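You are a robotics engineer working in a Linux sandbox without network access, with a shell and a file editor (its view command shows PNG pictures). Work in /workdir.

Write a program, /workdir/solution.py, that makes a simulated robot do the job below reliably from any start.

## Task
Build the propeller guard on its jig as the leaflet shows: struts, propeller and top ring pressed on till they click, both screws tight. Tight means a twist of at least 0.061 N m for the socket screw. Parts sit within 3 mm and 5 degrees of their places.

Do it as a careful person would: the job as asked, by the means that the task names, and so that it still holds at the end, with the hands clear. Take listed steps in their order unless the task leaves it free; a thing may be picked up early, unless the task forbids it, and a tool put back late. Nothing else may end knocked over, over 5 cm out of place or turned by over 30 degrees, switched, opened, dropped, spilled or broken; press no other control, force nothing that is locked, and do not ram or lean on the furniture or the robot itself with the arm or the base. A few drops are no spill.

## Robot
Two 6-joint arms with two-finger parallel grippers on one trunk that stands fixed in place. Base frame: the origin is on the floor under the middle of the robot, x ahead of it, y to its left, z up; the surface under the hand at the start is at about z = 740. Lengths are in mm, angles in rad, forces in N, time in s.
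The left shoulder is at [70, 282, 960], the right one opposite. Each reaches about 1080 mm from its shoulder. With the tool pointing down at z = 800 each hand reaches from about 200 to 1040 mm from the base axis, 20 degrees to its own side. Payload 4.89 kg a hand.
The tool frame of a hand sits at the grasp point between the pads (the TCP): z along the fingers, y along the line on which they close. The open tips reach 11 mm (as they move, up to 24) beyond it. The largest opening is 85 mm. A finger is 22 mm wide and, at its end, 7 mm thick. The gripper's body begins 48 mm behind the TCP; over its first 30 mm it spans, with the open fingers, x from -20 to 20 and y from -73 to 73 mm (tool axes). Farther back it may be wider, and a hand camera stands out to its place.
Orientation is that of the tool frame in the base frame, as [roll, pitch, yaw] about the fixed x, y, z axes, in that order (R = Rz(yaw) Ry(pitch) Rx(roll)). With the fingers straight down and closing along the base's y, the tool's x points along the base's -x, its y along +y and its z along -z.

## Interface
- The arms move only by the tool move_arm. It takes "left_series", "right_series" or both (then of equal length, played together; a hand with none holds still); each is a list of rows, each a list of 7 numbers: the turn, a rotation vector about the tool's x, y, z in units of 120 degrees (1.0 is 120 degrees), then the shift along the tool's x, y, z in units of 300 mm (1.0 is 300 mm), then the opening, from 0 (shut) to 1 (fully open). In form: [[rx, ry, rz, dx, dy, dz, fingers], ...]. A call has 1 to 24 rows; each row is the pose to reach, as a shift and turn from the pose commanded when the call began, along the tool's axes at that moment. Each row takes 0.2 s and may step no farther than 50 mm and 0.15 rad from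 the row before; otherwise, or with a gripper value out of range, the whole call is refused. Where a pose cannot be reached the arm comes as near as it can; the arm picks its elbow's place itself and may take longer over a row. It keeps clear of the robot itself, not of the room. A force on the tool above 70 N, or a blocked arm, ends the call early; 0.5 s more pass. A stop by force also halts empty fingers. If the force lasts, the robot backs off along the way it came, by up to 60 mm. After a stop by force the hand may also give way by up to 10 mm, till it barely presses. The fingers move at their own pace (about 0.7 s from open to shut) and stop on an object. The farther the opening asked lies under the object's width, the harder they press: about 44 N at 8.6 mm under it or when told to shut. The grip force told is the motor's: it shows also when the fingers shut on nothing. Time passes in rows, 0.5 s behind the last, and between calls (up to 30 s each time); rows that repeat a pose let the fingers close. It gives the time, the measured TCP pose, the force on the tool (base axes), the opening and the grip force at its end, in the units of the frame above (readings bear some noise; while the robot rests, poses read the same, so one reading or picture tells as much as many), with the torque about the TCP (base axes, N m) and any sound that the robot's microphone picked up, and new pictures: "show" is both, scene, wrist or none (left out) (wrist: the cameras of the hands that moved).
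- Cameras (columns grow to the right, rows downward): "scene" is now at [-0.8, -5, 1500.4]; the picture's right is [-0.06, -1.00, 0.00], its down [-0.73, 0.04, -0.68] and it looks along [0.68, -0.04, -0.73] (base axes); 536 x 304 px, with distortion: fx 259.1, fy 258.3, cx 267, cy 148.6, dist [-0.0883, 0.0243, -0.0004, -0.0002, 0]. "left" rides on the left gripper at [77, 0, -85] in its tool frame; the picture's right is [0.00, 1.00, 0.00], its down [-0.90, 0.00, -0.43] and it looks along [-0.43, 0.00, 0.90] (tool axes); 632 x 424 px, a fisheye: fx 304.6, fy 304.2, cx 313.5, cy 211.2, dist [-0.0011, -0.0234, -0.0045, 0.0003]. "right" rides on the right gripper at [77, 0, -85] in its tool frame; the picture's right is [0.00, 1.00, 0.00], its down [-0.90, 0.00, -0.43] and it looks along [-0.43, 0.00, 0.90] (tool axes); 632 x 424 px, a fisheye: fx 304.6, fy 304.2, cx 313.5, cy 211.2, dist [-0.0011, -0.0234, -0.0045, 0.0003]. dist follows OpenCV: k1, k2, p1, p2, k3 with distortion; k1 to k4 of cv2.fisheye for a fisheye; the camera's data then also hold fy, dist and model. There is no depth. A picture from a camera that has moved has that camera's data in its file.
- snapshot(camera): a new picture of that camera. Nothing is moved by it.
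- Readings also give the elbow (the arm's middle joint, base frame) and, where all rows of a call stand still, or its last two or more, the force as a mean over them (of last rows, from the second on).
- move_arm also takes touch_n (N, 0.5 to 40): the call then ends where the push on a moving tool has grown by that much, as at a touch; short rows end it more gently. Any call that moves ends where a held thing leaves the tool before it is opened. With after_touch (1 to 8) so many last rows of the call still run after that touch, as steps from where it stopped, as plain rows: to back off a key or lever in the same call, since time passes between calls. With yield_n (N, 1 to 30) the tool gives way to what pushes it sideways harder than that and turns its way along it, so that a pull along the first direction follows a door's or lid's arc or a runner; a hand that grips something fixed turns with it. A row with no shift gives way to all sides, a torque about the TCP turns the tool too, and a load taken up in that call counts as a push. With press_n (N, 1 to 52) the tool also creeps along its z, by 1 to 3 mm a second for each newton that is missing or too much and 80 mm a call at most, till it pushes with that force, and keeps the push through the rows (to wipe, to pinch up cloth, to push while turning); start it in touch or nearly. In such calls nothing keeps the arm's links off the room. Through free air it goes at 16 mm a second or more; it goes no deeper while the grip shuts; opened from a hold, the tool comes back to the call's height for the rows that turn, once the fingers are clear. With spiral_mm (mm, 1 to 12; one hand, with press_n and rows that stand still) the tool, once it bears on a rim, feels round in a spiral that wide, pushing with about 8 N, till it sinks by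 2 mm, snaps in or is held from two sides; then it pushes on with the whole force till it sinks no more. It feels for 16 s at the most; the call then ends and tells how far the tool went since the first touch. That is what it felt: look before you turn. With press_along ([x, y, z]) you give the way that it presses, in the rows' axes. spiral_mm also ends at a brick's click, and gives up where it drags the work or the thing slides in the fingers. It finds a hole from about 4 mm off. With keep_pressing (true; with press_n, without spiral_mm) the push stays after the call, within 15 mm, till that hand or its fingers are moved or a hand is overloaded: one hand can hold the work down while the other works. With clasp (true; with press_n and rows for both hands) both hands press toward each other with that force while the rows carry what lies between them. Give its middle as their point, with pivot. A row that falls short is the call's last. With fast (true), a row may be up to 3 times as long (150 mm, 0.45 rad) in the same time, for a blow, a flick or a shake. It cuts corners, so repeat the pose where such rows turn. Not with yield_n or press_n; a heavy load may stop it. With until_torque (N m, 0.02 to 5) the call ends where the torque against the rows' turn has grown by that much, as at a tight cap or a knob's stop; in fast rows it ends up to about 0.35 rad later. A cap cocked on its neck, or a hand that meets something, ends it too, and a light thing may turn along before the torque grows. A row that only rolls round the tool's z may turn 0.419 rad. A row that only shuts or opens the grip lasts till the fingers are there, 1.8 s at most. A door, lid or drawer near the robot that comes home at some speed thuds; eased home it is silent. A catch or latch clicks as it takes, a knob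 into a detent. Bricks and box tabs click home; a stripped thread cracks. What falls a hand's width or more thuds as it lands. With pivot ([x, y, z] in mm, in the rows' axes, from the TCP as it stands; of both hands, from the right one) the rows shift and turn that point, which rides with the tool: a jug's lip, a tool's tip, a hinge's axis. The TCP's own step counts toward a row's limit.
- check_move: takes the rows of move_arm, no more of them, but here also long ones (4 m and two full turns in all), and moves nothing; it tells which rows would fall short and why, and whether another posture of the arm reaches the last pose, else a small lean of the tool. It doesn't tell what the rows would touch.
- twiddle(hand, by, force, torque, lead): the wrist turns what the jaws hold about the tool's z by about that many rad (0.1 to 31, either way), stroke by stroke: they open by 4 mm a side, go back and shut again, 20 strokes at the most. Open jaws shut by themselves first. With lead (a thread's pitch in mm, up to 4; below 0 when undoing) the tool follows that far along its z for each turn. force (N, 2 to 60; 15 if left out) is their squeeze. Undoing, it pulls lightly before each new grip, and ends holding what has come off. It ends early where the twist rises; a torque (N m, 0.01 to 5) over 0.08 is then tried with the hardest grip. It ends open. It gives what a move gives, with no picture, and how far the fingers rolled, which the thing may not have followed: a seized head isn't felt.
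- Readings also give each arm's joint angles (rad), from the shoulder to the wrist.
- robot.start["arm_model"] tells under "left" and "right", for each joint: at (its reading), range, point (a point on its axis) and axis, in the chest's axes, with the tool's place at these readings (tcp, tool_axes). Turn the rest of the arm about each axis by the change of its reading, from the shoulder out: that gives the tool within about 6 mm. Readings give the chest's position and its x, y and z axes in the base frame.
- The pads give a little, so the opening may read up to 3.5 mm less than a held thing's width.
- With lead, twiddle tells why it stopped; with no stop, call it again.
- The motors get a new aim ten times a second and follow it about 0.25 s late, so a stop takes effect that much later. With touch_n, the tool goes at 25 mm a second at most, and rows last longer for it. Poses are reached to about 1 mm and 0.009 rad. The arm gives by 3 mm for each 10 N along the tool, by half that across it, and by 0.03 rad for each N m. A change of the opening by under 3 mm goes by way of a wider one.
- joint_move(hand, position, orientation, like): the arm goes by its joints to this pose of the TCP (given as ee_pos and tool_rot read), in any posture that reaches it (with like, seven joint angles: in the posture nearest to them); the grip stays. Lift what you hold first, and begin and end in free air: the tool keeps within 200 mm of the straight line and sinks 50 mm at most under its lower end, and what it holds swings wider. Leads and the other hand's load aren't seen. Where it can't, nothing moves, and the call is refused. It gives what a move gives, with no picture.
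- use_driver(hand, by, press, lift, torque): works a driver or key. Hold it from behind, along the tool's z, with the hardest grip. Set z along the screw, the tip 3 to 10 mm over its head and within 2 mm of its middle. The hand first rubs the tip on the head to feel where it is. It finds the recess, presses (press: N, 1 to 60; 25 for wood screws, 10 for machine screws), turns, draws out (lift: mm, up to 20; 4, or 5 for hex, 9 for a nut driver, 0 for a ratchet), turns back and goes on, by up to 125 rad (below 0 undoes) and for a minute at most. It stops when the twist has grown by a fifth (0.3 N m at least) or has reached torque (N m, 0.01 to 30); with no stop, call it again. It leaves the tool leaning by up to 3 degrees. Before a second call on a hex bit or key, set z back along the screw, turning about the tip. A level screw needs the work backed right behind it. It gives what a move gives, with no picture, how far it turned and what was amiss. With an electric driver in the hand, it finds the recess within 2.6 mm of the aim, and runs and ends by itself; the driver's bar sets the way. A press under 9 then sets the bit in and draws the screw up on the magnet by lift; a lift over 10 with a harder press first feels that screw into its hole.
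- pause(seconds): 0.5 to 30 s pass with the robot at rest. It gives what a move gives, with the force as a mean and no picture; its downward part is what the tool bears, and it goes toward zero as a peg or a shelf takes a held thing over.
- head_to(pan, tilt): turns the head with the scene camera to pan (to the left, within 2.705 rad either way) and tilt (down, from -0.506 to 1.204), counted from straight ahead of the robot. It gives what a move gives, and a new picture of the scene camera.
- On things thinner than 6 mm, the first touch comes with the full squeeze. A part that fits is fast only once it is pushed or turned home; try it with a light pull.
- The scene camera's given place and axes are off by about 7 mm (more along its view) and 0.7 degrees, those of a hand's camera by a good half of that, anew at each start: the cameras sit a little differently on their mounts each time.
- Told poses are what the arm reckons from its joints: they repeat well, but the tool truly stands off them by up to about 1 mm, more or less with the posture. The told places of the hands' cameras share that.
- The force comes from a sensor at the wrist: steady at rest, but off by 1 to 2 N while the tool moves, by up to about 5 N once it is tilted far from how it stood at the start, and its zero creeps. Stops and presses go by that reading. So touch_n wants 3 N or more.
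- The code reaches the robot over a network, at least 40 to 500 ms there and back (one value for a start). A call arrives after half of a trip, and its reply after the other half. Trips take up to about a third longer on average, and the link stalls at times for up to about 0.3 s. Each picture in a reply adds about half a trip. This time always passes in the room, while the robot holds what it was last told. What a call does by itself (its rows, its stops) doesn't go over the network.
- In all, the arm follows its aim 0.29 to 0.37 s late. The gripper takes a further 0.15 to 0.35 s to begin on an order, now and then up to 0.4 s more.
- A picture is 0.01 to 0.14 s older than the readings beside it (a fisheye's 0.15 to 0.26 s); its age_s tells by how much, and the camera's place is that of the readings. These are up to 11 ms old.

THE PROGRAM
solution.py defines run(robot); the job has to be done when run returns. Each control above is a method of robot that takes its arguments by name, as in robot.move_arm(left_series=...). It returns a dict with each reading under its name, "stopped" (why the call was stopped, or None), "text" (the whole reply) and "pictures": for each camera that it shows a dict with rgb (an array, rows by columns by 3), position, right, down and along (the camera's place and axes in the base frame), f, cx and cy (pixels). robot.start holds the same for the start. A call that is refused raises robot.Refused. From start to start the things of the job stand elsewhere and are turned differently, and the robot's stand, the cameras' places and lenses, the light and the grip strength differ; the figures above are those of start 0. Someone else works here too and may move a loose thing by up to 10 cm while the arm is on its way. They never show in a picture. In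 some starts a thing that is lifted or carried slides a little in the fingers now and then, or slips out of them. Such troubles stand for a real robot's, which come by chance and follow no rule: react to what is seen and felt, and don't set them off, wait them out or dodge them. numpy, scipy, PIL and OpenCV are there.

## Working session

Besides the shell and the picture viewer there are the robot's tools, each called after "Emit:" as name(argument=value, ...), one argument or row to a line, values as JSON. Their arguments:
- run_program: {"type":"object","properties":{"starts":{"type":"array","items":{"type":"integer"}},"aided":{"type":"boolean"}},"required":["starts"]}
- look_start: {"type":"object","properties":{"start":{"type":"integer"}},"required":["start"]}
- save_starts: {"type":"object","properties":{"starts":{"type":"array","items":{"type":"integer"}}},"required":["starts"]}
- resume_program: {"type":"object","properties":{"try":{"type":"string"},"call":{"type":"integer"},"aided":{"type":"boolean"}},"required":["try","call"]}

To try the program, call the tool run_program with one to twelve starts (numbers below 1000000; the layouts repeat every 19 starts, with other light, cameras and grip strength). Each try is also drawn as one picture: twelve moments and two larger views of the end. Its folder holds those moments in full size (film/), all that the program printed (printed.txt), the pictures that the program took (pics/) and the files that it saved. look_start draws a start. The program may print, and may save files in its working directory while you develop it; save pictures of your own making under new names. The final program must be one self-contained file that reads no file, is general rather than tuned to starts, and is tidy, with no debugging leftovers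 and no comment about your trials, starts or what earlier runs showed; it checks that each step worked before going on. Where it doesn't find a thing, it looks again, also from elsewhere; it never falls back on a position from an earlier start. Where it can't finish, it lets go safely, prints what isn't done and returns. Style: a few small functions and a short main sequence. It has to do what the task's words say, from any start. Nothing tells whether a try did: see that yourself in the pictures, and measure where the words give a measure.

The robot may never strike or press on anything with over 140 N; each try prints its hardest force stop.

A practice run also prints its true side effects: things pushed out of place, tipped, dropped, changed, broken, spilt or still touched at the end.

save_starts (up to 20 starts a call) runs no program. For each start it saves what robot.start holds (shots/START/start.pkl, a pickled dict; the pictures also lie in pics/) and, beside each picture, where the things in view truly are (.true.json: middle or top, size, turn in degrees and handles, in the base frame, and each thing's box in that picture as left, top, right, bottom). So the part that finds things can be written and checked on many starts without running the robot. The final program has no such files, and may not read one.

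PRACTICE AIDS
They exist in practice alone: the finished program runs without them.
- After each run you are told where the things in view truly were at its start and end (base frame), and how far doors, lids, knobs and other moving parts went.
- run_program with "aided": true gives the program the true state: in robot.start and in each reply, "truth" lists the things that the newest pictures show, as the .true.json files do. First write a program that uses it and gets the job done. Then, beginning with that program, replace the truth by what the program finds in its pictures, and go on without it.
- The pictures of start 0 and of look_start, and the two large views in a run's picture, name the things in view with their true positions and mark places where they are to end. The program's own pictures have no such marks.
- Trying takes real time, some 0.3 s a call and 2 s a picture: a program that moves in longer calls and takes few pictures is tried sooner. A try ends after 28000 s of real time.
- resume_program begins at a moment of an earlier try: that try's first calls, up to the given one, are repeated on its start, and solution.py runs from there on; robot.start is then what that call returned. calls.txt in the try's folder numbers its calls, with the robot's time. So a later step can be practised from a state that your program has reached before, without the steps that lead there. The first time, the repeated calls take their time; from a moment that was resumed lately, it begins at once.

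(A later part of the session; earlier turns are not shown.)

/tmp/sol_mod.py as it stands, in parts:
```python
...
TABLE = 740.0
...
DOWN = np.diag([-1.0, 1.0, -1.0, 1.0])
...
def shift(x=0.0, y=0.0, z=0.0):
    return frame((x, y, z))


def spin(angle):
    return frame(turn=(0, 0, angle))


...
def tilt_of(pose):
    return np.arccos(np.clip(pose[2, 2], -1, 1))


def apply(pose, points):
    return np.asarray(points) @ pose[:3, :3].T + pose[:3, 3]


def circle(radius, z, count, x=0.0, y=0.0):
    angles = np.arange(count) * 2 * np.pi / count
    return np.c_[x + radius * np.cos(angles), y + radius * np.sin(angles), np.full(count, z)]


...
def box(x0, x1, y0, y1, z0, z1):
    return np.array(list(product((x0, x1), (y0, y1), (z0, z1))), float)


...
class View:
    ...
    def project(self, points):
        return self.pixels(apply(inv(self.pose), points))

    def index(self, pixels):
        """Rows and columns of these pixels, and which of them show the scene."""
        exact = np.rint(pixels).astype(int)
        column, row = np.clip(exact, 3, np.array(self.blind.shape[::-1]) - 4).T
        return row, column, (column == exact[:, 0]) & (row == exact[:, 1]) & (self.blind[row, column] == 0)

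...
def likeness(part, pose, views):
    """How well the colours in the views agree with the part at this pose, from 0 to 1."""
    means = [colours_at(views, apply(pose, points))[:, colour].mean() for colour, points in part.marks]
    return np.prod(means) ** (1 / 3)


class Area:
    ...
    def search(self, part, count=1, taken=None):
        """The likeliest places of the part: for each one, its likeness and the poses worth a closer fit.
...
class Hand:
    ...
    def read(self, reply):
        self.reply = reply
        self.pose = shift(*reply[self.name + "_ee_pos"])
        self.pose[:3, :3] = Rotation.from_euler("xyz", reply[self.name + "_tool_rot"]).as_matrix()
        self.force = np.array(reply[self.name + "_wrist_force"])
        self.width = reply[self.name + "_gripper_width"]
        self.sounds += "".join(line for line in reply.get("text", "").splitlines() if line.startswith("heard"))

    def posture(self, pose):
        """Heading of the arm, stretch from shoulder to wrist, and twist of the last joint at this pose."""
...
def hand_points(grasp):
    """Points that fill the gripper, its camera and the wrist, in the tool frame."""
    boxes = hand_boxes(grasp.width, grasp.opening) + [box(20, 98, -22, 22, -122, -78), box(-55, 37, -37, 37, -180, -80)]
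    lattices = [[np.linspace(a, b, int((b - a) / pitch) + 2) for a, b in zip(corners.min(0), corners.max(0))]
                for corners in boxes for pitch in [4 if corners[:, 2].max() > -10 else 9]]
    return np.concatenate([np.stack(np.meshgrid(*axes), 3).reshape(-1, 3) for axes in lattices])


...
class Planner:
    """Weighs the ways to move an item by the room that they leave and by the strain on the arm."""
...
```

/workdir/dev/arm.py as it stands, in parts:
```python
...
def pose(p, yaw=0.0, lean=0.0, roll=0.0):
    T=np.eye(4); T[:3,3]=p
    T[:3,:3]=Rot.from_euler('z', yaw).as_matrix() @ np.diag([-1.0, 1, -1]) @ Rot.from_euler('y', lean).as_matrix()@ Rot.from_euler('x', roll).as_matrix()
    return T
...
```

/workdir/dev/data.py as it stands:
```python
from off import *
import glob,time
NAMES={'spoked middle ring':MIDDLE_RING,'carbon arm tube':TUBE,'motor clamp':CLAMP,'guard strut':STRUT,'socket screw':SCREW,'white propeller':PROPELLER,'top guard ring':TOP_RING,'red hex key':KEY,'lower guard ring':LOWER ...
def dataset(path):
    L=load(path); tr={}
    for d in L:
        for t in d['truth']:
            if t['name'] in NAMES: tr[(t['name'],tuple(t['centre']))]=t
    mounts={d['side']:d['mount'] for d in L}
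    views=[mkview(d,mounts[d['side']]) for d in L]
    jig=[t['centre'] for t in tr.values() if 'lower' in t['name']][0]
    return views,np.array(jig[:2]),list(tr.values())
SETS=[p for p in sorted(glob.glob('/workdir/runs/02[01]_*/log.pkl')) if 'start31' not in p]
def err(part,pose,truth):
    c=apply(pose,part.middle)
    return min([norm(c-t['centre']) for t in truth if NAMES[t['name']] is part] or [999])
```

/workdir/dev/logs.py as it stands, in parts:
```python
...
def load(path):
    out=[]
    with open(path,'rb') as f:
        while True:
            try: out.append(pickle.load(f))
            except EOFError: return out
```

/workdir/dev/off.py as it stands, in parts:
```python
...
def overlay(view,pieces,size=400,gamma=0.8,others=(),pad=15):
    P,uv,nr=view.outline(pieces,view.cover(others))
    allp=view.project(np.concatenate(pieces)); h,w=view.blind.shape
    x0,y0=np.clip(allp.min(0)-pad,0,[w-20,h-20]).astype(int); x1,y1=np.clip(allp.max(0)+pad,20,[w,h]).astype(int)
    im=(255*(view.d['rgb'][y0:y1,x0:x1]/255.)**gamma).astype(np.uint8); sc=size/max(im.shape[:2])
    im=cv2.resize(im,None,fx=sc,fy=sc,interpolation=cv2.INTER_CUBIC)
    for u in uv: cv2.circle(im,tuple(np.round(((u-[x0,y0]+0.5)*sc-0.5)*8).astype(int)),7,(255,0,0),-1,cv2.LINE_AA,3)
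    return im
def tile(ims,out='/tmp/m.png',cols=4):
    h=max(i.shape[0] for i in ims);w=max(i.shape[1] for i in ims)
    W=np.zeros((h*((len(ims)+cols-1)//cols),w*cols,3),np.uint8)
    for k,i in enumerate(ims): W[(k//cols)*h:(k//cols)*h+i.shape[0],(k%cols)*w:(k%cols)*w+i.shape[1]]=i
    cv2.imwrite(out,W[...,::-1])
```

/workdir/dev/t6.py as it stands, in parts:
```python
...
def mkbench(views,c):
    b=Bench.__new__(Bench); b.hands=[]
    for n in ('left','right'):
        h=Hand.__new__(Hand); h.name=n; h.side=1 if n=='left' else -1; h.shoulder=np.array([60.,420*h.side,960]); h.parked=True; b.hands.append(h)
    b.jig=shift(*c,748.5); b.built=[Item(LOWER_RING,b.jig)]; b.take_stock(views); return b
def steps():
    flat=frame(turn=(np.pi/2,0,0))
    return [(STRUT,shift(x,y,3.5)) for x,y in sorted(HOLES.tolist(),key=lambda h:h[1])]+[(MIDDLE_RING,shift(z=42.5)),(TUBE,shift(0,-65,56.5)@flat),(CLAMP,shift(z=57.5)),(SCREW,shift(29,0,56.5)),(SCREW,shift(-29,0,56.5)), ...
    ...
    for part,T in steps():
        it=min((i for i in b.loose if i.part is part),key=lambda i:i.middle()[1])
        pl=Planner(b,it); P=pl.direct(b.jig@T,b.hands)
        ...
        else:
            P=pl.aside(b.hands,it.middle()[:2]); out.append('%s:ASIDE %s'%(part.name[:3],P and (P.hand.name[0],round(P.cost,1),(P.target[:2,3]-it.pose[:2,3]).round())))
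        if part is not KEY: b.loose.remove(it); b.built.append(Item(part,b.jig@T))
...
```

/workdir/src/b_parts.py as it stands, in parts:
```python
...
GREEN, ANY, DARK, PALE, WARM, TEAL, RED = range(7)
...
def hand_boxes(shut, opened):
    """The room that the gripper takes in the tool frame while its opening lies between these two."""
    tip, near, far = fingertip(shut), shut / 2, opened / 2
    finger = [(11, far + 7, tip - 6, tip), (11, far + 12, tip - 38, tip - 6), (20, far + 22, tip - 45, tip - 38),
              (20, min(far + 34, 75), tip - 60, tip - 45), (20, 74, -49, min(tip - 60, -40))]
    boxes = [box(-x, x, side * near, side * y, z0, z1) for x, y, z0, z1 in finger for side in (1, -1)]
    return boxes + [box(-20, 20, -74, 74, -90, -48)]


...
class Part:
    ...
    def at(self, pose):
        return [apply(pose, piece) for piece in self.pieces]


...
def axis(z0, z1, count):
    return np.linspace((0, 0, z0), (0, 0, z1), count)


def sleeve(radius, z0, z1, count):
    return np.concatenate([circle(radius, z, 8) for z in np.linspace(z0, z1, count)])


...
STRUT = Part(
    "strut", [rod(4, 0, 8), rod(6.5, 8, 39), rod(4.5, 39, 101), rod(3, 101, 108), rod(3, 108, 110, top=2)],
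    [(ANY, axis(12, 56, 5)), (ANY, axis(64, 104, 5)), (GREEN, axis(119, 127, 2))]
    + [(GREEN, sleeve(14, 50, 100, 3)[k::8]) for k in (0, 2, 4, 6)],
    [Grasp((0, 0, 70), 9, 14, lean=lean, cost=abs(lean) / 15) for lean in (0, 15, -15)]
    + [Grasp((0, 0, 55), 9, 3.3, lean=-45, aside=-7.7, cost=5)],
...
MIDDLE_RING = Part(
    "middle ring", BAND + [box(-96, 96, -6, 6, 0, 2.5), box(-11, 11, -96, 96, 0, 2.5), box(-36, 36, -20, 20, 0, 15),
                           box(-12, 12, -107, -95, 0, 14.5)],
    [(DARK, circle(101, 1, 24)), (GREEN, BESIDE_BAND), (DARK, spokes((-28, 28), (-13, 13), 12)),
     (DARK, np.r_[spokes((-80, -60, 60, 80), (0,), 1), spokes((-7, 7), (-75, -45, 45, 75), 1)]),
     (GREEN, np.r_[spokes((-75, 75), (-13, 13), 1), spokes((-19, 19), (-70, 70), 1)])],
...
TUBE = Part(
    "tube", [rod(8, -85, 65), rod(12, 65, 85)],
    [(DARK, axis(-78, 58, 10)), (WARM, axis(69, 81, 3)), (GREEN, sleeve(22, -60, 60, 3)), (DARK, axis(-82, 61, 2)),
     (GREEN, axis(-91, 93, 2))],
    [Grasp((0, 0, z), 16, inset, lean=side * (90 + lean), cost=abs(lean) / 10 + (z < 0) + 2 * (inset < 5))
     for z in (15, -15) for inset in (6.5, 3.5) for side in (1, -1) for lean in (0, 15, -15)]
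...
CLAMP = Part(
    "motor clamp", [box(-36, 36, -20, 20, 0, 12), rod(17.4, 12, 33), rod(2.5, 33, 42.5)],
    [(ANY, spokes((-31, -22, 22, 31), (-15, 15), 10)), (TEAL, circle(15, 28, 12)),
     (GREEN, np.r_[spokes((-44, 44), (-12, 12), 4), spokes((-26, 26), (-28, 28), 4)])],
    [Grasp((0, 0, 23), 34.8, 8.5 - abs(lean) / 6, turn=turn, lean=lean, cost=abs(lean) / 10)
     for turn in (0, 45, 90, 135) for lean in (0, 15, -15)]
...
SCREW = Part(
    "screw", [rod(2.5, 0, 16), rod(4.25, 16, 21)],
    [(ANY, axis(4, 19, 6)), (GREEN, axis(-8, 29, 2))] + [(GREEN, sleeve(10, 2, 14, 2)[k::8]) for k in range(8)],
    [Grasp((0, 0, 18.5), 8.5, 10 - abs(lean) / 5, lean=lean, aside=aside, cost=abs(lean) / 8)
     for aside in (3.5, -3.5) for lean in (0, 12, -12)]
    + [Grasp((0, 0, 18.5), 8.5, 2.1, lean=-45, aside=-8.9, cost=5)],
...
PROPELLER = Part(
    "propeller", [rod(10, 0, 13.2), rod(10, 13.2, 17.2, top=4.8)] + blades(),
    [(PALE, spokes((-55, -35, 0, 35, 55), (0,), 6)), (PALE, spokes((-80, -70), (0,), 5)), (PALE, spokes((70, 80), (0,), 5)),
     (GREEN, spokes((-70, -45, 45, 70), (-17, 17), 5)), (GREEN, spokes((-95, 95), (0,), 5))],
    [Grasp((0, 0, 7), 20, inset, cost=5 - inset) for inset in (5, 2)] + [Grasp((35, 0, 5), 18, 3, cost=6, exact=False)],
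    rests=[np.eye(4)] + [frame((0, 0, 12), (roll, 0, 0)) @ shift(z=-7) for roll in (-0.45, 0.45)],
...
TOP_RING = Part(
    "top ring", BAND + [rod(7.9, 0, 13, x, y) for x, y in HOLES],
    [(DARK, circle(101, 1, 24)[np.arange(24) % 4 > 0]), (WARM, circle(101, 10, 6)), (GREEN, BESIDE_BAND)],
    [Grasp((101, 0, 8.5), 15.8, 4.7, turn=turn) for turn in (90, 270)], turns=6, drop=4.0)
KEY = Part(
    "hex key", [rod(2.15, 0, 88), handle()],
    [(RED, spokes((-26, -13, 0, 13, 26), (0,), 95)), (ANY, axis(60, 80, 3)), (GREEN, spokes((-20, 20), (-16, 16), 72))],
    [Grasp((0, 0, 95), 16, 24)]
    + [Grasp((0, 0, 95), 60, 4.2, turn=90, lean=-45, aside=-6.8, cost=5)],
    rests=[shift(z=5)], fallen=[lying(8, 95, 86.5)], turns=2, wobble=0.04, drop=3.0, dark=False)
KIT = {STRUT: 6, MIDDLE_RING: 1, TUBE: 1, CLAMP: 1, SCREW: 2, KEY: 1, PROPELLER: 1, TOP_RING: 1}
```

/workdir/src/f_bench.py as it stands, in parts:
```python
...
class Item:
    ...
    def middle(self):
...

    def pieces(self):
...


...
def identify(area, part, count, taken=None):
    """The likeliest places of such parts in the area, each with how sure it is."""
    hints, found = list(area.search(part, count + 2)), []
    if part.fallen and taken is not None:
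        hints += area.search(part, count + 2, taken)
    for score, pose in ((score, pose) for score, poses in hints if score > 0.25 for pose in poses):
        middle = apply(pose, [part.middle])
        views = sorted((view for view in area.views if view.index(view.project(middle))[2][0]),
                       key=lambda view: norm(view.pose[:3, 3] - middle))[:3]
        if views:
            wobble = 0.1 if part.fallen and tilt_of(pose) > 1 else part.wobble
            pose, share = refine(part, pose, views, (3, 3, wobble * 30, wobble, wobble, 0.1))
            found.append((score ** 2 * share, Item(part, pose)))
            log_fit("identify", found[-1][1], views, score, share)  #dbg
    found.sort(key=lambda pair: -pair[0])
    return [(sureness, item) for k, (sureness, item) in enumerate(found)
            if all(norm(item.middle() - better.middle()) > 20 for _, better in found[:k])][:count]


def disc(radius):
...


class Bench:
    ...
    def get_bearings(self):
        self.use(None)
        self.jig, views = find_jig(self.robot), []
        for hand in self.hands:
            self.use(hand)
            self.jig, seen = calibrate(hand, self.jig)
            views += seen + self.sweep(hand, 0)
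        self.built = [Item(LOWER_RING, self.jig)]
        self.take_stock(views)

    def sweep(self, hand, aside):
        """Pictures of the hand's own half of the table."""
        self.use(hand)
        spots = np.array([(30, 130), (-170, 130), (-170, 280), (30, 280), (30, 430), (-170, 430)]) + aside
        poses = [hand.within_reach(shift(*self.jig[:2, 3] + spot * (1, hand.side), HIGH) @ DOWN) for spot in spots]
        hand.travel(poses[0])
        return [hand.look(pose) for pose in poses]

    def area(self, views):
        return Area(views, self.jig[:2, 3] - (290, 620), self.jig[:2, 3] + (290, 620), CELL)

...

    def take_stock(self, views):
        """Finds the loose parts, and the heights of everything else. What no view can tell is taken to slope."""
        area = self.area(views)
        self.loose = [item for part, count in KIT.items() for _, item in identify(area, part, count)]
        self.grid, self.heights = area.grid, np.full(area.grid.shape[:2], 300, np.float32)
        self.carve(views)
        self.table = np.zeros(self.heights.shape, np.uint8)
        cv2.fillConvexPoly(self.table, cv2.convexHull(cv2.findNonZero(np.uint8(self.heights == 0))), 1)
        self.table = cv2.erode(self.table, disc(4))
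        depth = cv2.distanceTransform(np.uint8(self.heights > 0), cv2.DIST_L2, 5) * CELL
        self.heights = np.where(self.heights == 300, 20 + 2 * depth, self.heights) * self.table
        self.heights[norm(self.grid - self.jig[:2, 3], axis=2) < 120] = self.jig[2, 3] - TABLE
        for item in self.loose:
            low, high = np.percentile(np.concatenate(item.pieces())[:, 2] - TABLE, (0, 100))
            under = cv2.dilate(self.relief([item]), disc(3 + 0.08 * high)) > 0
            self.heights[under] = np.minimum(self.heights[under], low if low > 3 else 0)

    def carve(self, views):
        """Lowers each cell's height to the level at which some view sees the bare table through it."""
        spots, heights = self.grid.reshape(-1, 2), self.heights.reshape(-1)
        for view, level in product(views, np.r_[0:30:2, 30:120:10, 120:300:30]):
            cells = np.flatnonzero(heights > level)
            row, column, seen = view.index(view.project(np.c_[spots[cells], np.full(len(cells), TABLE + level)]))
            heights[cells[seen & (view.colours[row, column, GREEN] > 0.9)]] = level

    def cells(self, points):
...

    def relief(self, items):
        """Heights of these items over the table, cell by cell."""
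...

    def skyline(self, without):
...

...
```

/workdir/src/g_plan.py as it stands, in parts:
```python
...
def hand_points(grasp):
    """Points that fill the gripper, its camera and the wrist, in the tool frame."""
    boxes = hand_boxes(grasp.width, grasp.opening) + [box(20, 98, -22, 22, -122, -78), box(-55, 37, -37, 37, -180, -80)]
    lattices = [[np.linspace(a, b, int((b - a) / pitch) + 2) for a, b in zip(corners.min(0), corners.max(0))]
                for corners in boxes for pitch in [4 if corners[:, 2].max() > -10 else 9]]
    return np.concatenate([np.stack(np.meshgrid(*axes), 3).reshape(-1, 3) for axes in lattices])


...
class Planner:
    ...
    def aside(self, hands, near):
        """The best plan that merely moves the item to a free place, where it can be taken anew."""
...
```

View /tmp/m.png

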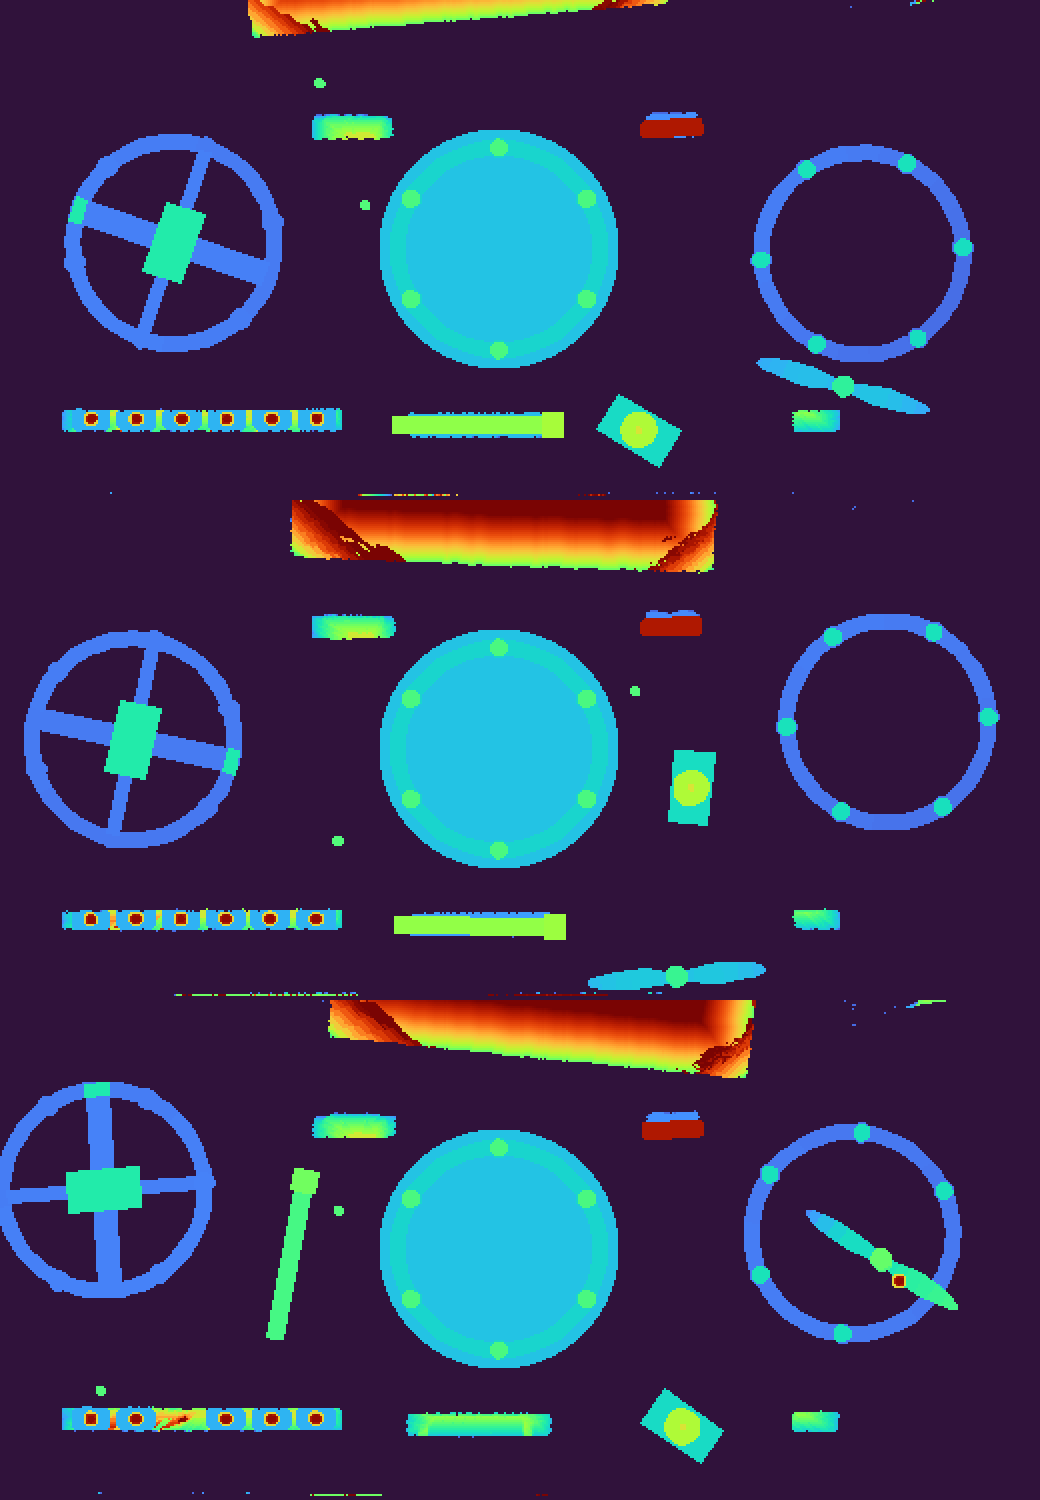

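```bash
cd /workdir && python - <<'E'
p='src/f_bench.py'; s=open(p).read()
s=s.replace("np.where(self.heights == 300, 20 + 2 * depth, self.heights) * self.table","np.where(cv2.dilate(depth, disc(50)) > 20, np.minimum(self.heights, 20 + 2 * depth), self.heights)\n        self.heights *= self.table")
s=s.replace("What no view can tell is taken to slope.","Wide things are taken to slope.")
s=s.replace("disc(3 + 0.08 * high)","disc(3 + 0.12 * high)").replace("self.jig[:2, 3] + (290, 620)","self.jig[:2, 3] + (340, 620)").replace("cv2.erode(self.table, disc(4))","cv2.erode(self.table, disc(8))")
s=s.replace("[(30, 130), (-170, 130), (-170, 280), (30, 280), (30, 430), (-170, 430)]","[(30, 130), (-170, 130), (-170, 280), (-170, 430), (30, 430), (30, 280), (150, 220)]")
open(p,'w').write(s)
p='src/b_parts.py'; s=open(p).read()
s=s.replace("(ANY, axis(64, 104, 5))","(DARK, axis(64, 104, 5))").replace("for k in (0, 2, 4, 6)]","for k in (1, 3, 5, 7)]")
s=s.replace("for aside in (3.5, -3.5) for lean in (0, 12, -12)]","for aside in (3.5, -3.5) for lean in (0, 12, -12, 24, -24)]")
open(p,'w').write(s)
E
cd dev && python t6.py | cut -c1-260; cat > t8.py <<'E'
from t6 import *
views,c,truth=dataset(SETS[6])
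q=shift(981,98,740); print(likeness(SCREW,q,views))
vs=sorted([v for v in views if v.index(v.project([(981,98,750)]))[2][0]],key=lambda v:norm(v.pose[:3,3]-q[:3,3]))
print([ (int(norm(v.pose[:3,3]-q[:3,3])),round(likeness(SCREW,q,[v]),2)) for v in vs])
tile([overlay(v,SCREW.at(q),170,pad=20) for v in vs[:8]],cols=8)
E
python t8.py
```

```text
/020_start20 t19 errs [0, 0, 179, 656, 154, 653, 3, 0, 0, 0, 1, 3, 0, 0]
   str:r6.1/14 str:r1.0/0 str:l1.1/0 str:l1.0/0 str:l1.0/0 str:l1.1/0 mid:l1.5/0 tub:l2.1/0 mot:r1.2/0 scr:ASIDE ('l', np.float64(3.2), array([19., 14.])) scr:l6.0/0 hex:r1.5/3 pro:ASIDE ('r', np.float64(7.2), array([  23., -227.])) top:r6.0/0 t2
/021_start19 t18 errs [1, 0, 180, 107, 222, 180, 3, 0, 0, 0, 1, 1, 0, 0]
   str:r1.0/0 str:l1.1/0 str:l3.6/15 str:l1.0/0 str:l1.0/0 str:l2.1/0 mid:l1.6/0 tub:l2.1/0 mot:r1.0/0 scr:r7.1/0 scr:l6.0/0 hex:r1.5/1 pro:ASIDE ('r', np.float64(0.1), array([  55., -151.])) top:r6.1/0 t2
/021_start21 t20 errs [0, 175, 162, 166, 157, 160, 3, 2, 2, 0, 1, 1, 1, 1]
   str:r8.7/14 str:r4.6/15 str:r1.0/0 str:l1.1/0 str:r2.0/0 str:l1.0/0 mid:r1.2/0 tub:l3.1/1 mot:r1.1/0 scr:ASIDE None scr:l6.2/0 hex:r1.4/1 pro:l2.2/0 top:r6.0/0 t2
/021_start24 t17 errs [1, 1, 0, 138, 28, 136, 3, 11, 1, 1, 0, 3, 0, 1]
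   str:r1.0/0 str:r1.1/0 str:r16.4/45 str:r1.0/0 str:l1.8/0 str:l2.2/0 mid:l2.8/0 tub:ASIDE ('r', np.float64(7.1), array([155., 240.])) mot:r1.1/0 scr:r6.0/0 scr:l6.0/0 hex:r1.4/1 pro:ASIDE ('r', np.float64(0.1), array([   6., -276.])) top:r6.1/0 t2
/021_start27 t17 errs [0, 0, 166, 485, 99, 475, 3, 7, 0, 0, 1, 1, 0, 1]
   str:r1.0/0 str:r1.0/0 str:r3.6/14 str:l1.0/0 str:l1.1/0 str:l1.0/0 mid:l1.7/0 tub:r2.5/3 mot:r1.3/0 scr:ASIDE ('r', np.float64(12.5), array([ 39., -14.])) scr:l6.0/0 hex:r1.4/0 pro:ASIDE ('r', np.float64(6.3), array([  85., -141.])) top:r6.1/0 t2
/021_start34 t17 errs [0, 0, 158, 160, 159, 663, 3, 1, 1, 0, 0, 2, 0, 0]
   str:r1.0/0 str:r1.0/0 str:r1.1/0 str:r4.7/15 str:l1.0/0 str:r1.0/0 mid:r1.6/0 tub:ASIDE ('r', np.float64(4.1), array([169., 167.])) mot:r1.2/0 scr:r7.4/0 scr:r6.0/0 hex:r1.4/1 pro:r5.2/0 top:r6.0/0 t2
/021_start36 t17 errs [0, 209, 132, 129, 656, 617, 2, 1, 0, 1, 297, 1, 1, 1]
   str:r1.0/0 str:r1.0/0 str:l4.0/15 str:l1.0/0 str:l1.2/0 str:l1.0/0 mid:l1.2/0 tub:r2.4/1 mot:r1.2/0 scr:r6.1/0 scr:ASIDE ('l', np.float64(3.1), array([27.,  6.])) hex:r1.4/1 pro:r2.7/9 top:r6.1/0 t2
0.22605667
[(417, np.float32(0.0)), (421, np.float32(0.0)), (436, np.float32(0.0)), (470, np.float32(0.0)), (472, np.float32(0.2)), (477, np.float32(0.0)), (574, np.float32(0.0)), (670, np.float32(0.0)), (785, np.float32(0.0))]
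```

View /tmp/m.png

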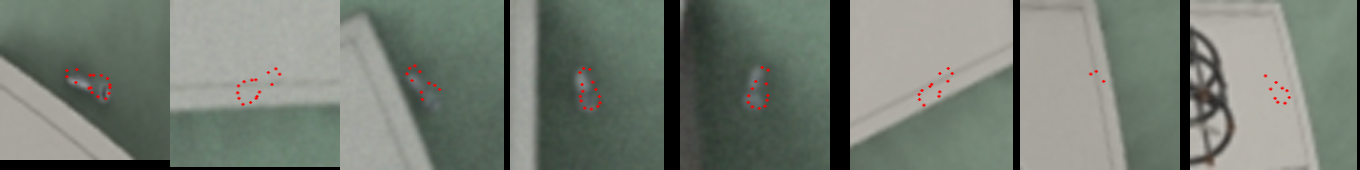

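```bash
cd /workdir/dev && cat > t8.py <<'E'
from t6 import *
L=load(SETS[6])
print([t for d in L for t in d['truth'] if t['name']=='leaflet'][0])
views,c,truth=dataset(SETS[6])
q=shift(981,98,740)
vs=sorted([v for v in views if v.index(v.project([(981,98,750)]))[2][0]],key=lambda v:norm(v.pose[:3,3]-q[:3,3]))
ims=[]
for v in (vs[0],vs[3]):
    im=v.d['rgb'].copy(); cv2.circle(im,tuple(v.project([(981,98,750)])[0].astype(int)),10,(255,0,0),1); ims.append(im); print(v.pose[:3,3])
tile(ims,cols=2)
E
python t8.py; cd ..; python - <<'E'
import json,glob
for s in range(19):
    tr={}
    for f in glob.glob(f'shots/{s}/**/*.true.json',recursive=True):
        j=json.load(open(f))
        for t in (j if isinstance(j,list) else j.get('things',[])): tr[(t['name'],tuple(t.get('centre',t.get('middle',[0]))))]=t
    c=[k[1] for k in tr if 'lower' in k[0]]
    if c: print(s,c[0][:2],[(int(k[1][0]-c[0][0]),int(k[1][1]-c[0][1])) for k in tr if 'screw' in k[0]])
E
```

```text
{'name': 'leaflet', 'centre': [998.0, -146.0, 873.0], 'size': [420.0, 193.0, 265.0], 'yaw': -95.0, 'tilt': 0, 'foot_top_z': [740.0, 1005.0]}
[679.65 -29.97 998.69]
[ 670.76   29.93 1086.72]
0 (763.0, 0.0) [(62, -149), (14, 171)]
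1 (713.0, 50.0) [(43, 133)]
2 (613.0, -150.0) [(58, -136), (-92, 162)]
3 (763.0, -100.0) [(136, 289), (-86, 154)]
4 (663.0, 50.0) [(-62, 166), (35, 163)]
5 (763.0, -100.0) [(114, 257), (-217, 123)]
6 (663.0, -50.0) [(-22, 177), (28, -159)]
7 (663.0, -100.0) [(172, 104), (68, -177)]
8 (763.0, 0.0) [(7, 209), (8, -157)]
9 (663.0, 0.0) [(-30, 182), (-25, -166)]
10 (613.0, -50.0) [(-97, 207), (41, 162)]
11 (663.0, -100.0) [(170, 147), (16, 152)]
12 (763.0, 50.0) [(17, 189), (-218, 165)]
13 (663.0, -50.0) [(166, 153), (80, 140)]
14 (763.0, 0.0) [(47, 226)]
15 (663.0, -150.0) [(-124, 145)]
16 (763.0, -150.0) [(-44, 194)]
17 (713.0, -100.0) [(38, 160)]
18 (763.0, -50.0) [(163, 70), (152, -87)]
```

View /tmp/m.png

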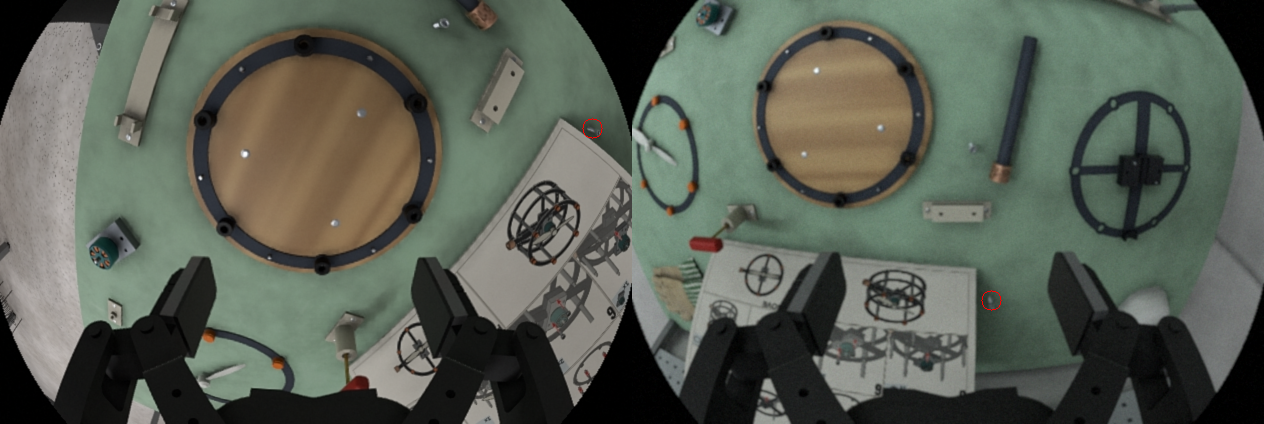

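```bash
cd /workdir && python - <<'E'
p='src/f_bench.py'; s=open(p).read()
a=s.index("    def take_stock("); b=s.index("    def carve(")
s=s[:a]+'''    def map_heights(self, area):
        """Heights of all that stands on the table. Wide things, like the leaflet, are taken to lean back."""
        self.grid, self.heights = area.grid, np.full(area.grid.shape[:2], 300, np.float32)
        self.carve(area.views)
        self.table = np.zeros(self.heights.shape, np.uint8)
        cv2.fillConvexPoly(self.table, cv2.convexHull(cv2.findNonZero(np.uint8(self.heights == 0))), 1)
        self.table = cv2.erode(self.table, disc(8))
        self.heights *= self.table
        solid, ahead = self.heights > 0, self.grid[..., 0]
        depth = ahead - np.maximum.accumulate(np.where(solid, 0, ahead), 0)
        wide = cv2.dilate(cv2.erode(np.uint8(solid), disc(20)), disc(40)) > 0
        self.heights[wide] = np.minimum(self.heights, 5 + 2 * depth)[wide]
        self.heights[norm(self.grid - self.jig[:2, 3], axis=2) < 120] = self.jig[2, 3] - TABLE

    def take_stock(self, area):
        """Finds the loose parts and takes them out of the map of heights."""
        for part, count in KIT.items():
            crowded = cv2.dilate(self.relief(self.loose), disc(8)) > 0
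            self.loose += [item for sureness, item in identify(area, part, count + 2 * (count > 1)) if sureness > 0.08
                           and not (count > 1 and crowded[tuple(self.cells(item.middle()[None])[0])])][:count]
        for item in self.loose:
            low, high = np.percentile(np.concatenate(item.pieces())[:, 2] - TABLE, (0, 100))
            under = cv2.dilate(self.relief([item]), disc(3 + 0.12 * high)) > 0
            self.heights[under] = np.minimum(self.heights[under], low if low > 3 else 0)

'''+s[b:]
s=s.replace("        self.take_stock(views)\n","        area = self.area(views)\n        self.map_heights(area)\n        self.take_stock(area)\n")
open(p,'w').write(s)
p='src/b_parts.py'; s=open(p).read()
s=s.replace("(DARK, axis(64, 104, 5))","(ANY, axis(64, 104, 5))")
s=s.replace("for lean in (0, 12, -12, 24, -24)]","for lean in (0, 12, -12, 24, -24, 36, -36)]")
s=s.replace("KIT = {STRUT: 6, MIDDLE_RING: 1, TUBE: 1, CLAMP: 1, SCREW: 2, KEY: 1, PROPELLER: 1, TOP_RING: 1}","KIT = {MIDDLE_RING: 1, TUBE: 1, CLAMP: 1, KEY: 1, PROPELLER: 1, TOP_RING: 1, STRUT: 6, SCREW: 2}")
s=s.replace("""    finger = [(11, far + 7, tip - 6, tip), (11, far + 12, tip - 38, tip - 6), (20, far + 22, tip - 45, tip - 38),
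              (20, min(far + 34, 75), tip - 60, tip - 45), (20, 74, -49, min(tip - 60, -40))]""","""    knuckle = 64 + opened / 8
    finger = [(11, far + 7, tip - 6, tip), (11, far + 12, tip - 38, tip - 6), (20, far + 22, tip - 45, tip - 38),
              (20, min(far + 34, 75), tip - 60, tip - 45), (20, knuckle, -49, min(tip - 60, -40))]""").replace("box(-20, 20, -74, 74, -90, -48)","box(-20, 20, -knuckle, knuckle, -90, -48)")
open(p,'w').write(s)
p='src/g_plan.py'; s=open(p).read()
s=s.replace("""    boxes = hand_boxes(grasp.width, grasp.opening) + [box(20, 98, -22, 22, -122, -78), box(-55, 37, -37, 37, -180, -80)]
""","""    boxes = hand_boxes(grasp.width, grasp.opening) + [box(60, 98, -22, 22, -122, -78), box(-55, -20, -25, 25, -127, -80),
                                                      box(20, 60, -22, 22, -122, -90), box(-30, 30, -37, 37, -160, -90)]
""")
open(p,'w').write(s)
p='dev/t6.py'; s=open(p).read()
s=s.replace("b.take_stock(views); return b","b.loose=[]; A=b.area(views); b.map_heights(A); b.take_stock(A); return b")
s=s.replace("pl.aside(b.hands,it.middle()[:2])","pl.aside(b.hands,c+(-60,230*np.sign(it.middle()[1]-c[1])))").replace("(P.hand.name[0],round(P.cost,1),(P.target[:2,3]-it.pose[:2,3]).round())","'%s%.1f/%d%s'%(P.hand.name[0],P.cost,np.degrees(tilt_of(P.pick@DOWN)),(P.target[:2,3]-c).round())")
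s=s.replace("        it=min((","        if not any(i.part is part for i in b.loose):\n            out.append('MISSING')\n            if part is SCREW: b.loose.append(Item(SCREW,shift(981,98,740)))\n            else: continue\n        it=min((")
open(p,'w').write(s)
E
cd dev && python t6.py | cut -c1-260
```

```text
/020_start20 t22 errs [3, 0, 0, 3, 0, 0, 0, 0, 0, 0, 0, 1]
   str:r1.0/0 str:l1.1/0 str:l1.1/0 str:l1.1/0 MISSING MISSING mid:l1.5/0 tub:l2.1/0 mot:r1.2/0 scr:l6.3/0 scr:l6.0/0 hex:r1.5/3 pro:ASIDE r7.2/0[-130. -188.] top:r1.0/0 t2
/021_start19 t20 errs [3, 0, 0, 1, 0, 0, 1, 0, 0, 0, 0, 1]
   str:r1.0/0 str:l1.1/0 str:r3.6/15 str:l2.1/0 MISSING MISSING mid:l1.6/0 tub:l2.1/0 mot:r1.0/0 scr:r7.1/0 scr:l6.0/0 hex:r1.5/1 pro:ASIDE r0.1/0[-134. -190.] top:r1.1/0 t2
/021_start21 t20 errs [3, 2, 2, 1, 1, 1, 0, 0, 0, 0, 1]
   str:r1.0/0 str:r1.0/0 str:r2.0/0 MISSING MISSING MISSING mid:r1.2/0 tub:l2.1/1 mot:r1.1/0 scr:r8.6/0 scr:r6.0/0 hex:r1.4/1 pro:l2.2/0 top:r1.0/0 t2
/021_start24 t21 errs [3, 11, 1, 3, 0, 1, 1, 0, 1, 0, 1, 0]
   str:r1.1/0 str:r1.0/0 str:r4.1/0 str:l2.2/0 MISSING MISSING mid:l2.8/0 tub:ASIDE r7.1/10[-114. -540.] mot:r1.1/0 scr:r6.0/0 scr:l6.0/0 hex:r1.4/1 pro:ASIDE r0.1/0[ -62. -556.] top:r1.1/0 t2
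/021_start27 t21 errs [3, 7, 0, 1, 0, 1, 0, 0, 0, 0, 1]
   str:r1.0/0 str:l1.1/0 str:l3.9/14 MISSING MISSING MISSING mid:l1.7/0 tub:r2.5/3 mot:ASIDE None scr:ASIDE r12.5/45[ -66. -268.] scr:l6.0/0 hex:r1.4/0 pro:ASIDE r6.3/0[-114. -524.] top:r1.1/0 t2
/021_start34 t21 errs [3, 1, 1, 2, 0, 0, 0, 0, 1, 0, 0]
   str:r1.0/0 str:r1.0/0 str:r1.1/0 MISSING MISSING MISSING mid:r1.6/0 tub:ASIDE r4.1/1[-50. 244.] mot:r1.2/0 scr:r6.1/0 scr:r6.0/0 hex:r1.4/1 pro:r5.2/0 top:r1.0/0 t2
/021_start36 t22 errs [2, 1, 0, 1, 1, 1, 0, 0, 0, 1, 297]
   str:r1.0/0 str:r1.0/0 str:r2.0/0 MISSING MISSING MISSING mid:l1.2/0 tub:r2.4/1 mot:r1.2/0 scr:r6.1/0 scr:l11.8/0 hex:r1.4/1 pro:r2.7/9 top:r1.1/0 t2
```

```bash
cd /workdir && python - <<'E'
p='src/b_parts.py'; s=open(p).read()
s=s.replace("(GREEN, axis(119, 127, 2))]\n    + [(GREEN, sleeve(14, 50, 100, 3)[k::8]) for k in (1, 3, 5, 7)],","(GREEN, axis(119, 127, 2)), (GREEN, sleeve(14, 50, 100, 3))],")
open(p,'w').write(s)
p='src/f_bench.py'; s=open(p).read()
s=s.replace("[(30, 130), (-170, 130), (-170, 280), (-170, 430), (30, 430), (30, 280), (150, 220)]","[(30, 130), (-150, 110), (-260, 220), (-260, 370), (-130, 460), (30, 430), (0, 280), (150, 220)]")
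s=s.replace("list(area.search(part, count + 2))","list(area.search(part, 2 * count + 1))").replace("area.search(part, count + 2, taken)","area.search(part, 2 * count + 1, taken)")
open(p,'w').write(s)
E
cd dev && cat > t7.py <<'E'
from t6 import *
ims=[]
for p in [SETS[4]]:
    views,c,truth=dataset(p); b=mkbench(views,c); H=b.skyline(None)
    im=cv2.applyColorMap(np.clip(np.sqrt(H)*23,0,255).astype(np.uint8),cv2.COLORMAP_TURBO)[::-1,::-1,::-1][30:,60:-40]
    ims.append(cv2.resize(im,None,fx=2,fy=2,interpolation=cv2.INTER_NEAREST))
    print([ (i.part.name,(i.middle()-[*c,740]).round(),int(np.degrees(tilt_of(i.pose)))) for i in b.loose])
tile(ims,cols=1)
E
python t7.py
```

```text
[('middle ring', array([ 22., 368.,   8.]), 0), ('tube', array([-101., -170.,   17.]), 93), ('motor clamp', array([-214., -265.,   21.]), 0), ('hex key', array([ 121., -172.,   56.]), 0), ('propeller', array([  41., -335.,    9.]), 1), ('top ring', array([ -39., -314.,    6.]), 0), ('strut', array([-170.,  183.,   62.]), 0), ('strut', array([-169.,  408.,   62.]), 0), ('strut', array([-170.,  228.,   62.]), 0), ('strut', array([-170.,  363.,   62.]), 0), ('strut', array([-170.,  318.,   62.]), 0), ('strut', array([-170.,  272.,   62.]), 0), ('screw', array([   7., -158.,   11.]), 0), ('screw', array([  6., 210.,  10.]), 0)]
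```

View /tmp/m.png

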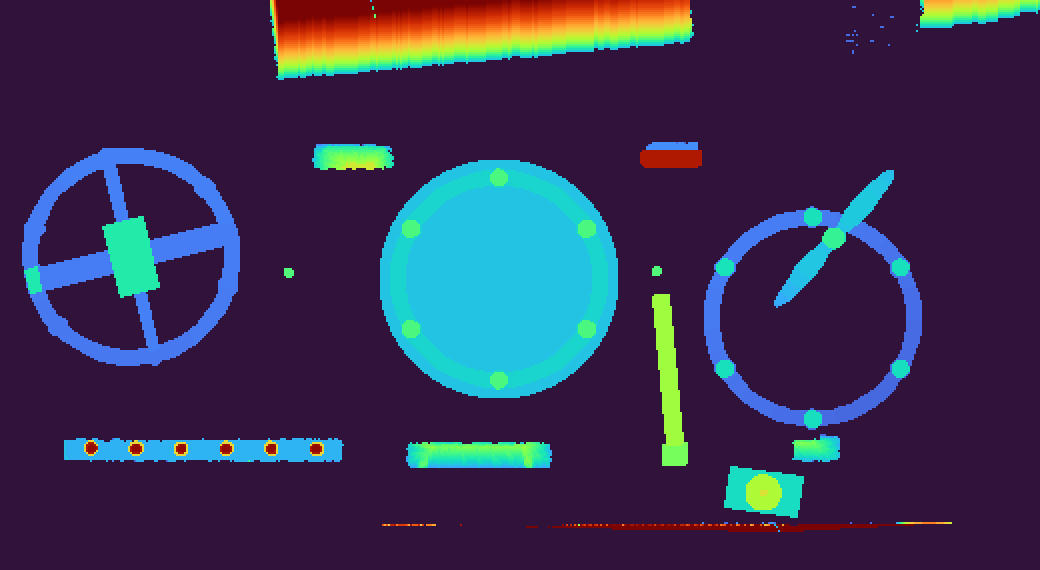

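```bash
cd /workdir && sed -i 's/cv2.erode(self.table, disc(8))/cv2.erode(self.table, disc(30))/' src/f_bench.py && cd dev && python t6.py | cut -c1-260
```

```text
/020_start20 t27 errs [3, 0, 0, 3, 0, 0, 0, 0, 0, 0, 0, 0, 0, 1]
   str:r1.0/0 str:r1.0/0 str:l1.1/0 str:l1.1/0 str:l1.1/0 str:l1.0/0 mid:l1.5/0 tub:l2.1/0 mot:r1.2/0 scr:l11.2/0 scr:l6.0/0 hex:r1.5/3 pro:ASIDE r7.2/0[-114. -188.] top:r6.0/0 t2
/021_start19 t28 errs [3, 0, 0, 1, 0, 0, 1, 0, 0, 0, 0, 0, 0, 1]
   str:r1.0/0 str:r1.0/0 str:r3.6/15 str:l1.1/0 str:l1.1/0 str:l1.0/0 mid:l1.6/0 tub:l2.1/0 mot:r1.0/0 scr:r7.1/0 scr:l6.0/0 hex:r1.5/1 pro:ASIDE r0.1/0[-118. -190.] top:r6.1/0 t4
/021_start21 t37 errs [3, 2, 2, 1, 1, 1, 0, 0, 0, 0, 0, 0, 0, 1]
   str:r1.0/0 str:r1.0/0 str:r1.0/0 str:r1.0/0 str:r1.0/0 str:l1.0/0 mid:r1.2/0 tub:l3.1/1 mot:r1.1/0 scr:r8.6/0 scr:r6.0/0 hex:r1.4/1 pro:l2.2/0 top:r6.0/0 t3
/021_start24 t28 errs [3, 11, 1, 3, 0, 1, 1, 0, 0, 1, 0, 0, 1, 0]
   str:r1.1/0 str:r1.1/0 str:r1.5/0 str:r1.0/0 str:r1.5/0 str:l1.0/0 mid:l2.8/0 tub:ASIDE r7.1/10[ -66. -556.] mot:r1.1/0 scr:r6.0/0 scr:l6.0/0 hex:r1.4/1 pro:ASIDE r0.1/0[ -62. -556.] top:r6.1/0 t4
/021_start27 t25 errs [3, 7, 0, 1, 0, 1, 0, 0, 0, 0, 0, 0, 0, 1]
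   str:r1.0/0 str:r1.0/0 str:r3.6/15 str:l1.1/0 str:l1.1/0 str:l1.0/0 mid:l1.7/0 tub:r2.5/3 mot:l1.3/0 scr:ASIDE r12.5/45[ -66. -268.] scr:l6.0/0 hex:r1.4/0 pro:ASIDE r6.3/0[ 126. -476.] top:r6.1/0 t3
/021_start34 t25 errs [3, 1, 1, 2, 0, 0, 0, 0, 1, 1, 1, 0, 0, 0]
   str:r1.0/0 str:r1.0/0 str:r1.0/0 str:r1.0/0 str:r1.0/0 str:l1.0/0 mid:r1.6/0 tub:ASIDE r4.1/1[-50. 244.] mot:r1.2/0 scr:r6.1/0 scr:r6.0/0 hex:r1.4/1 pro:r5.2/0 top:r6.0/0 t3
/021_start36 t23 errs [2, 1, 0, 1, 1, 1, 0, 0, 0, 0, 0, 0, 1, 297]
   str:r1.0/0 str:r1.0/0 str:r1.0/0 str:r1.0/0 str:r1.0/0 str:l1.0/0 mid:l1.2/0 tub:r2.4/1 mot:r1.2/0 scr:r6.1/0 scr:l7.7/0 hex:r1.4/1 pro:r2.7/9 top:r6.1/0 t2
```

```bash
cd /workdir && sed -i 's/for aside in (3.5, -3.5)/for aside in (5, -5)/' src/b_parts.py && cd dev && cat > t8.py <<'E'
from t6 import *
views,c,truth=dataset(SETS[4]); b=mkbench(views,c)
for part,T in steps()[:9]:
    it=min((i for i in b.loose if i.part is part),key=lambda i:i.middle()[1]); b.loose.remove(it); b.built.append(Item(part,b.jig@T))
it=min((i for i in b.loose if i.part is SCREW),key=lambda i:i.middle()[1]); print(it.pose)
pl=Planner(b,it); g=SCREW.grasps[0]; P=hand_points(g)
for k in range(0,24,3):
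    tool=it.pose@spin(k*np.pi/12)@g.tool; Q=apply(tool,P); bad=Q[:,2]<=pl.margins[-1][1][tuple(b.cells(Q).T)]
    print(k,bad.sum(),P[bad][:1],(Q[bad]-[*c,740])[:1],pl.margins[-1][1][tuple(b.cells(Q).T)][bad][:1],b.hands[1].posture(tool))
E
python t8.py
```

```text
[[   1.     -0.     -0.    770.48]
 [   0.      1.      0.   -157.62]
 [   0.     -0.      1.    740.03]
 [   0.      0.      0.      1.  ]]
0 344 [[ 0.   7.5 18. ]] [[  12.48 -150.1    14.53]] [818.67] (np.float64(0.1751958258744251), np.float64(652.539320152581), np.float64(0.17486601818117176))
3 540 [[-7.33  4.25 18.  ]] [[  13.19 -145.87   14.52]] [818.67] (np.float64(0.18017921686204594), np.float64(652.38955545318), np.float64(-0.605548750321907))
6 435 [[-11.     4.25  18.  ]] [[   3.23 -141.6    14.51]] [818.67] (np.float64(0.182954408644053), np.float64(649.5575574920495), np.float64(-1.3881717197609946))
9 411 [[-11.     4.25  18.  ]] [[  -6.84 -149.3    14.52]] [818.67] (np.float64(0.18188100902327647), np.float64(645.6853116101667), np.float64(-2.1746432836210534))
12 549 [[-11.   -17.25  18.  ]] [[  -8.52 -140.36   14.51]] [818.67] (np.float64(0.17754505072662), np.float64(643.0423067329994), np.float64(-2.96437740871497))
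15 354 [[ -3.67 -17.25  18.  ]] [[ -10.85 -151.54   14.52]] [818.67] (np.float64(0.1725015205328961), np.float64(643.1939520818918), np.float64(2.5283662009205923))
18 134 [[11.    4.25 18.  ]] [[  11.73 -151.6    14.53]] [818.67] (np.float64(0.16974785430823489), np.float64(646.0500684025316), np.float64(1.7402143691412417))
21 140 [[ 7.33  4.25 18.  ]] [[   8.83 -152.95   14.53]] [818.67] (np.float64(0.1708813896216231), np.float64(649.9204337857602), np.float64(0.9559497419451146))
```

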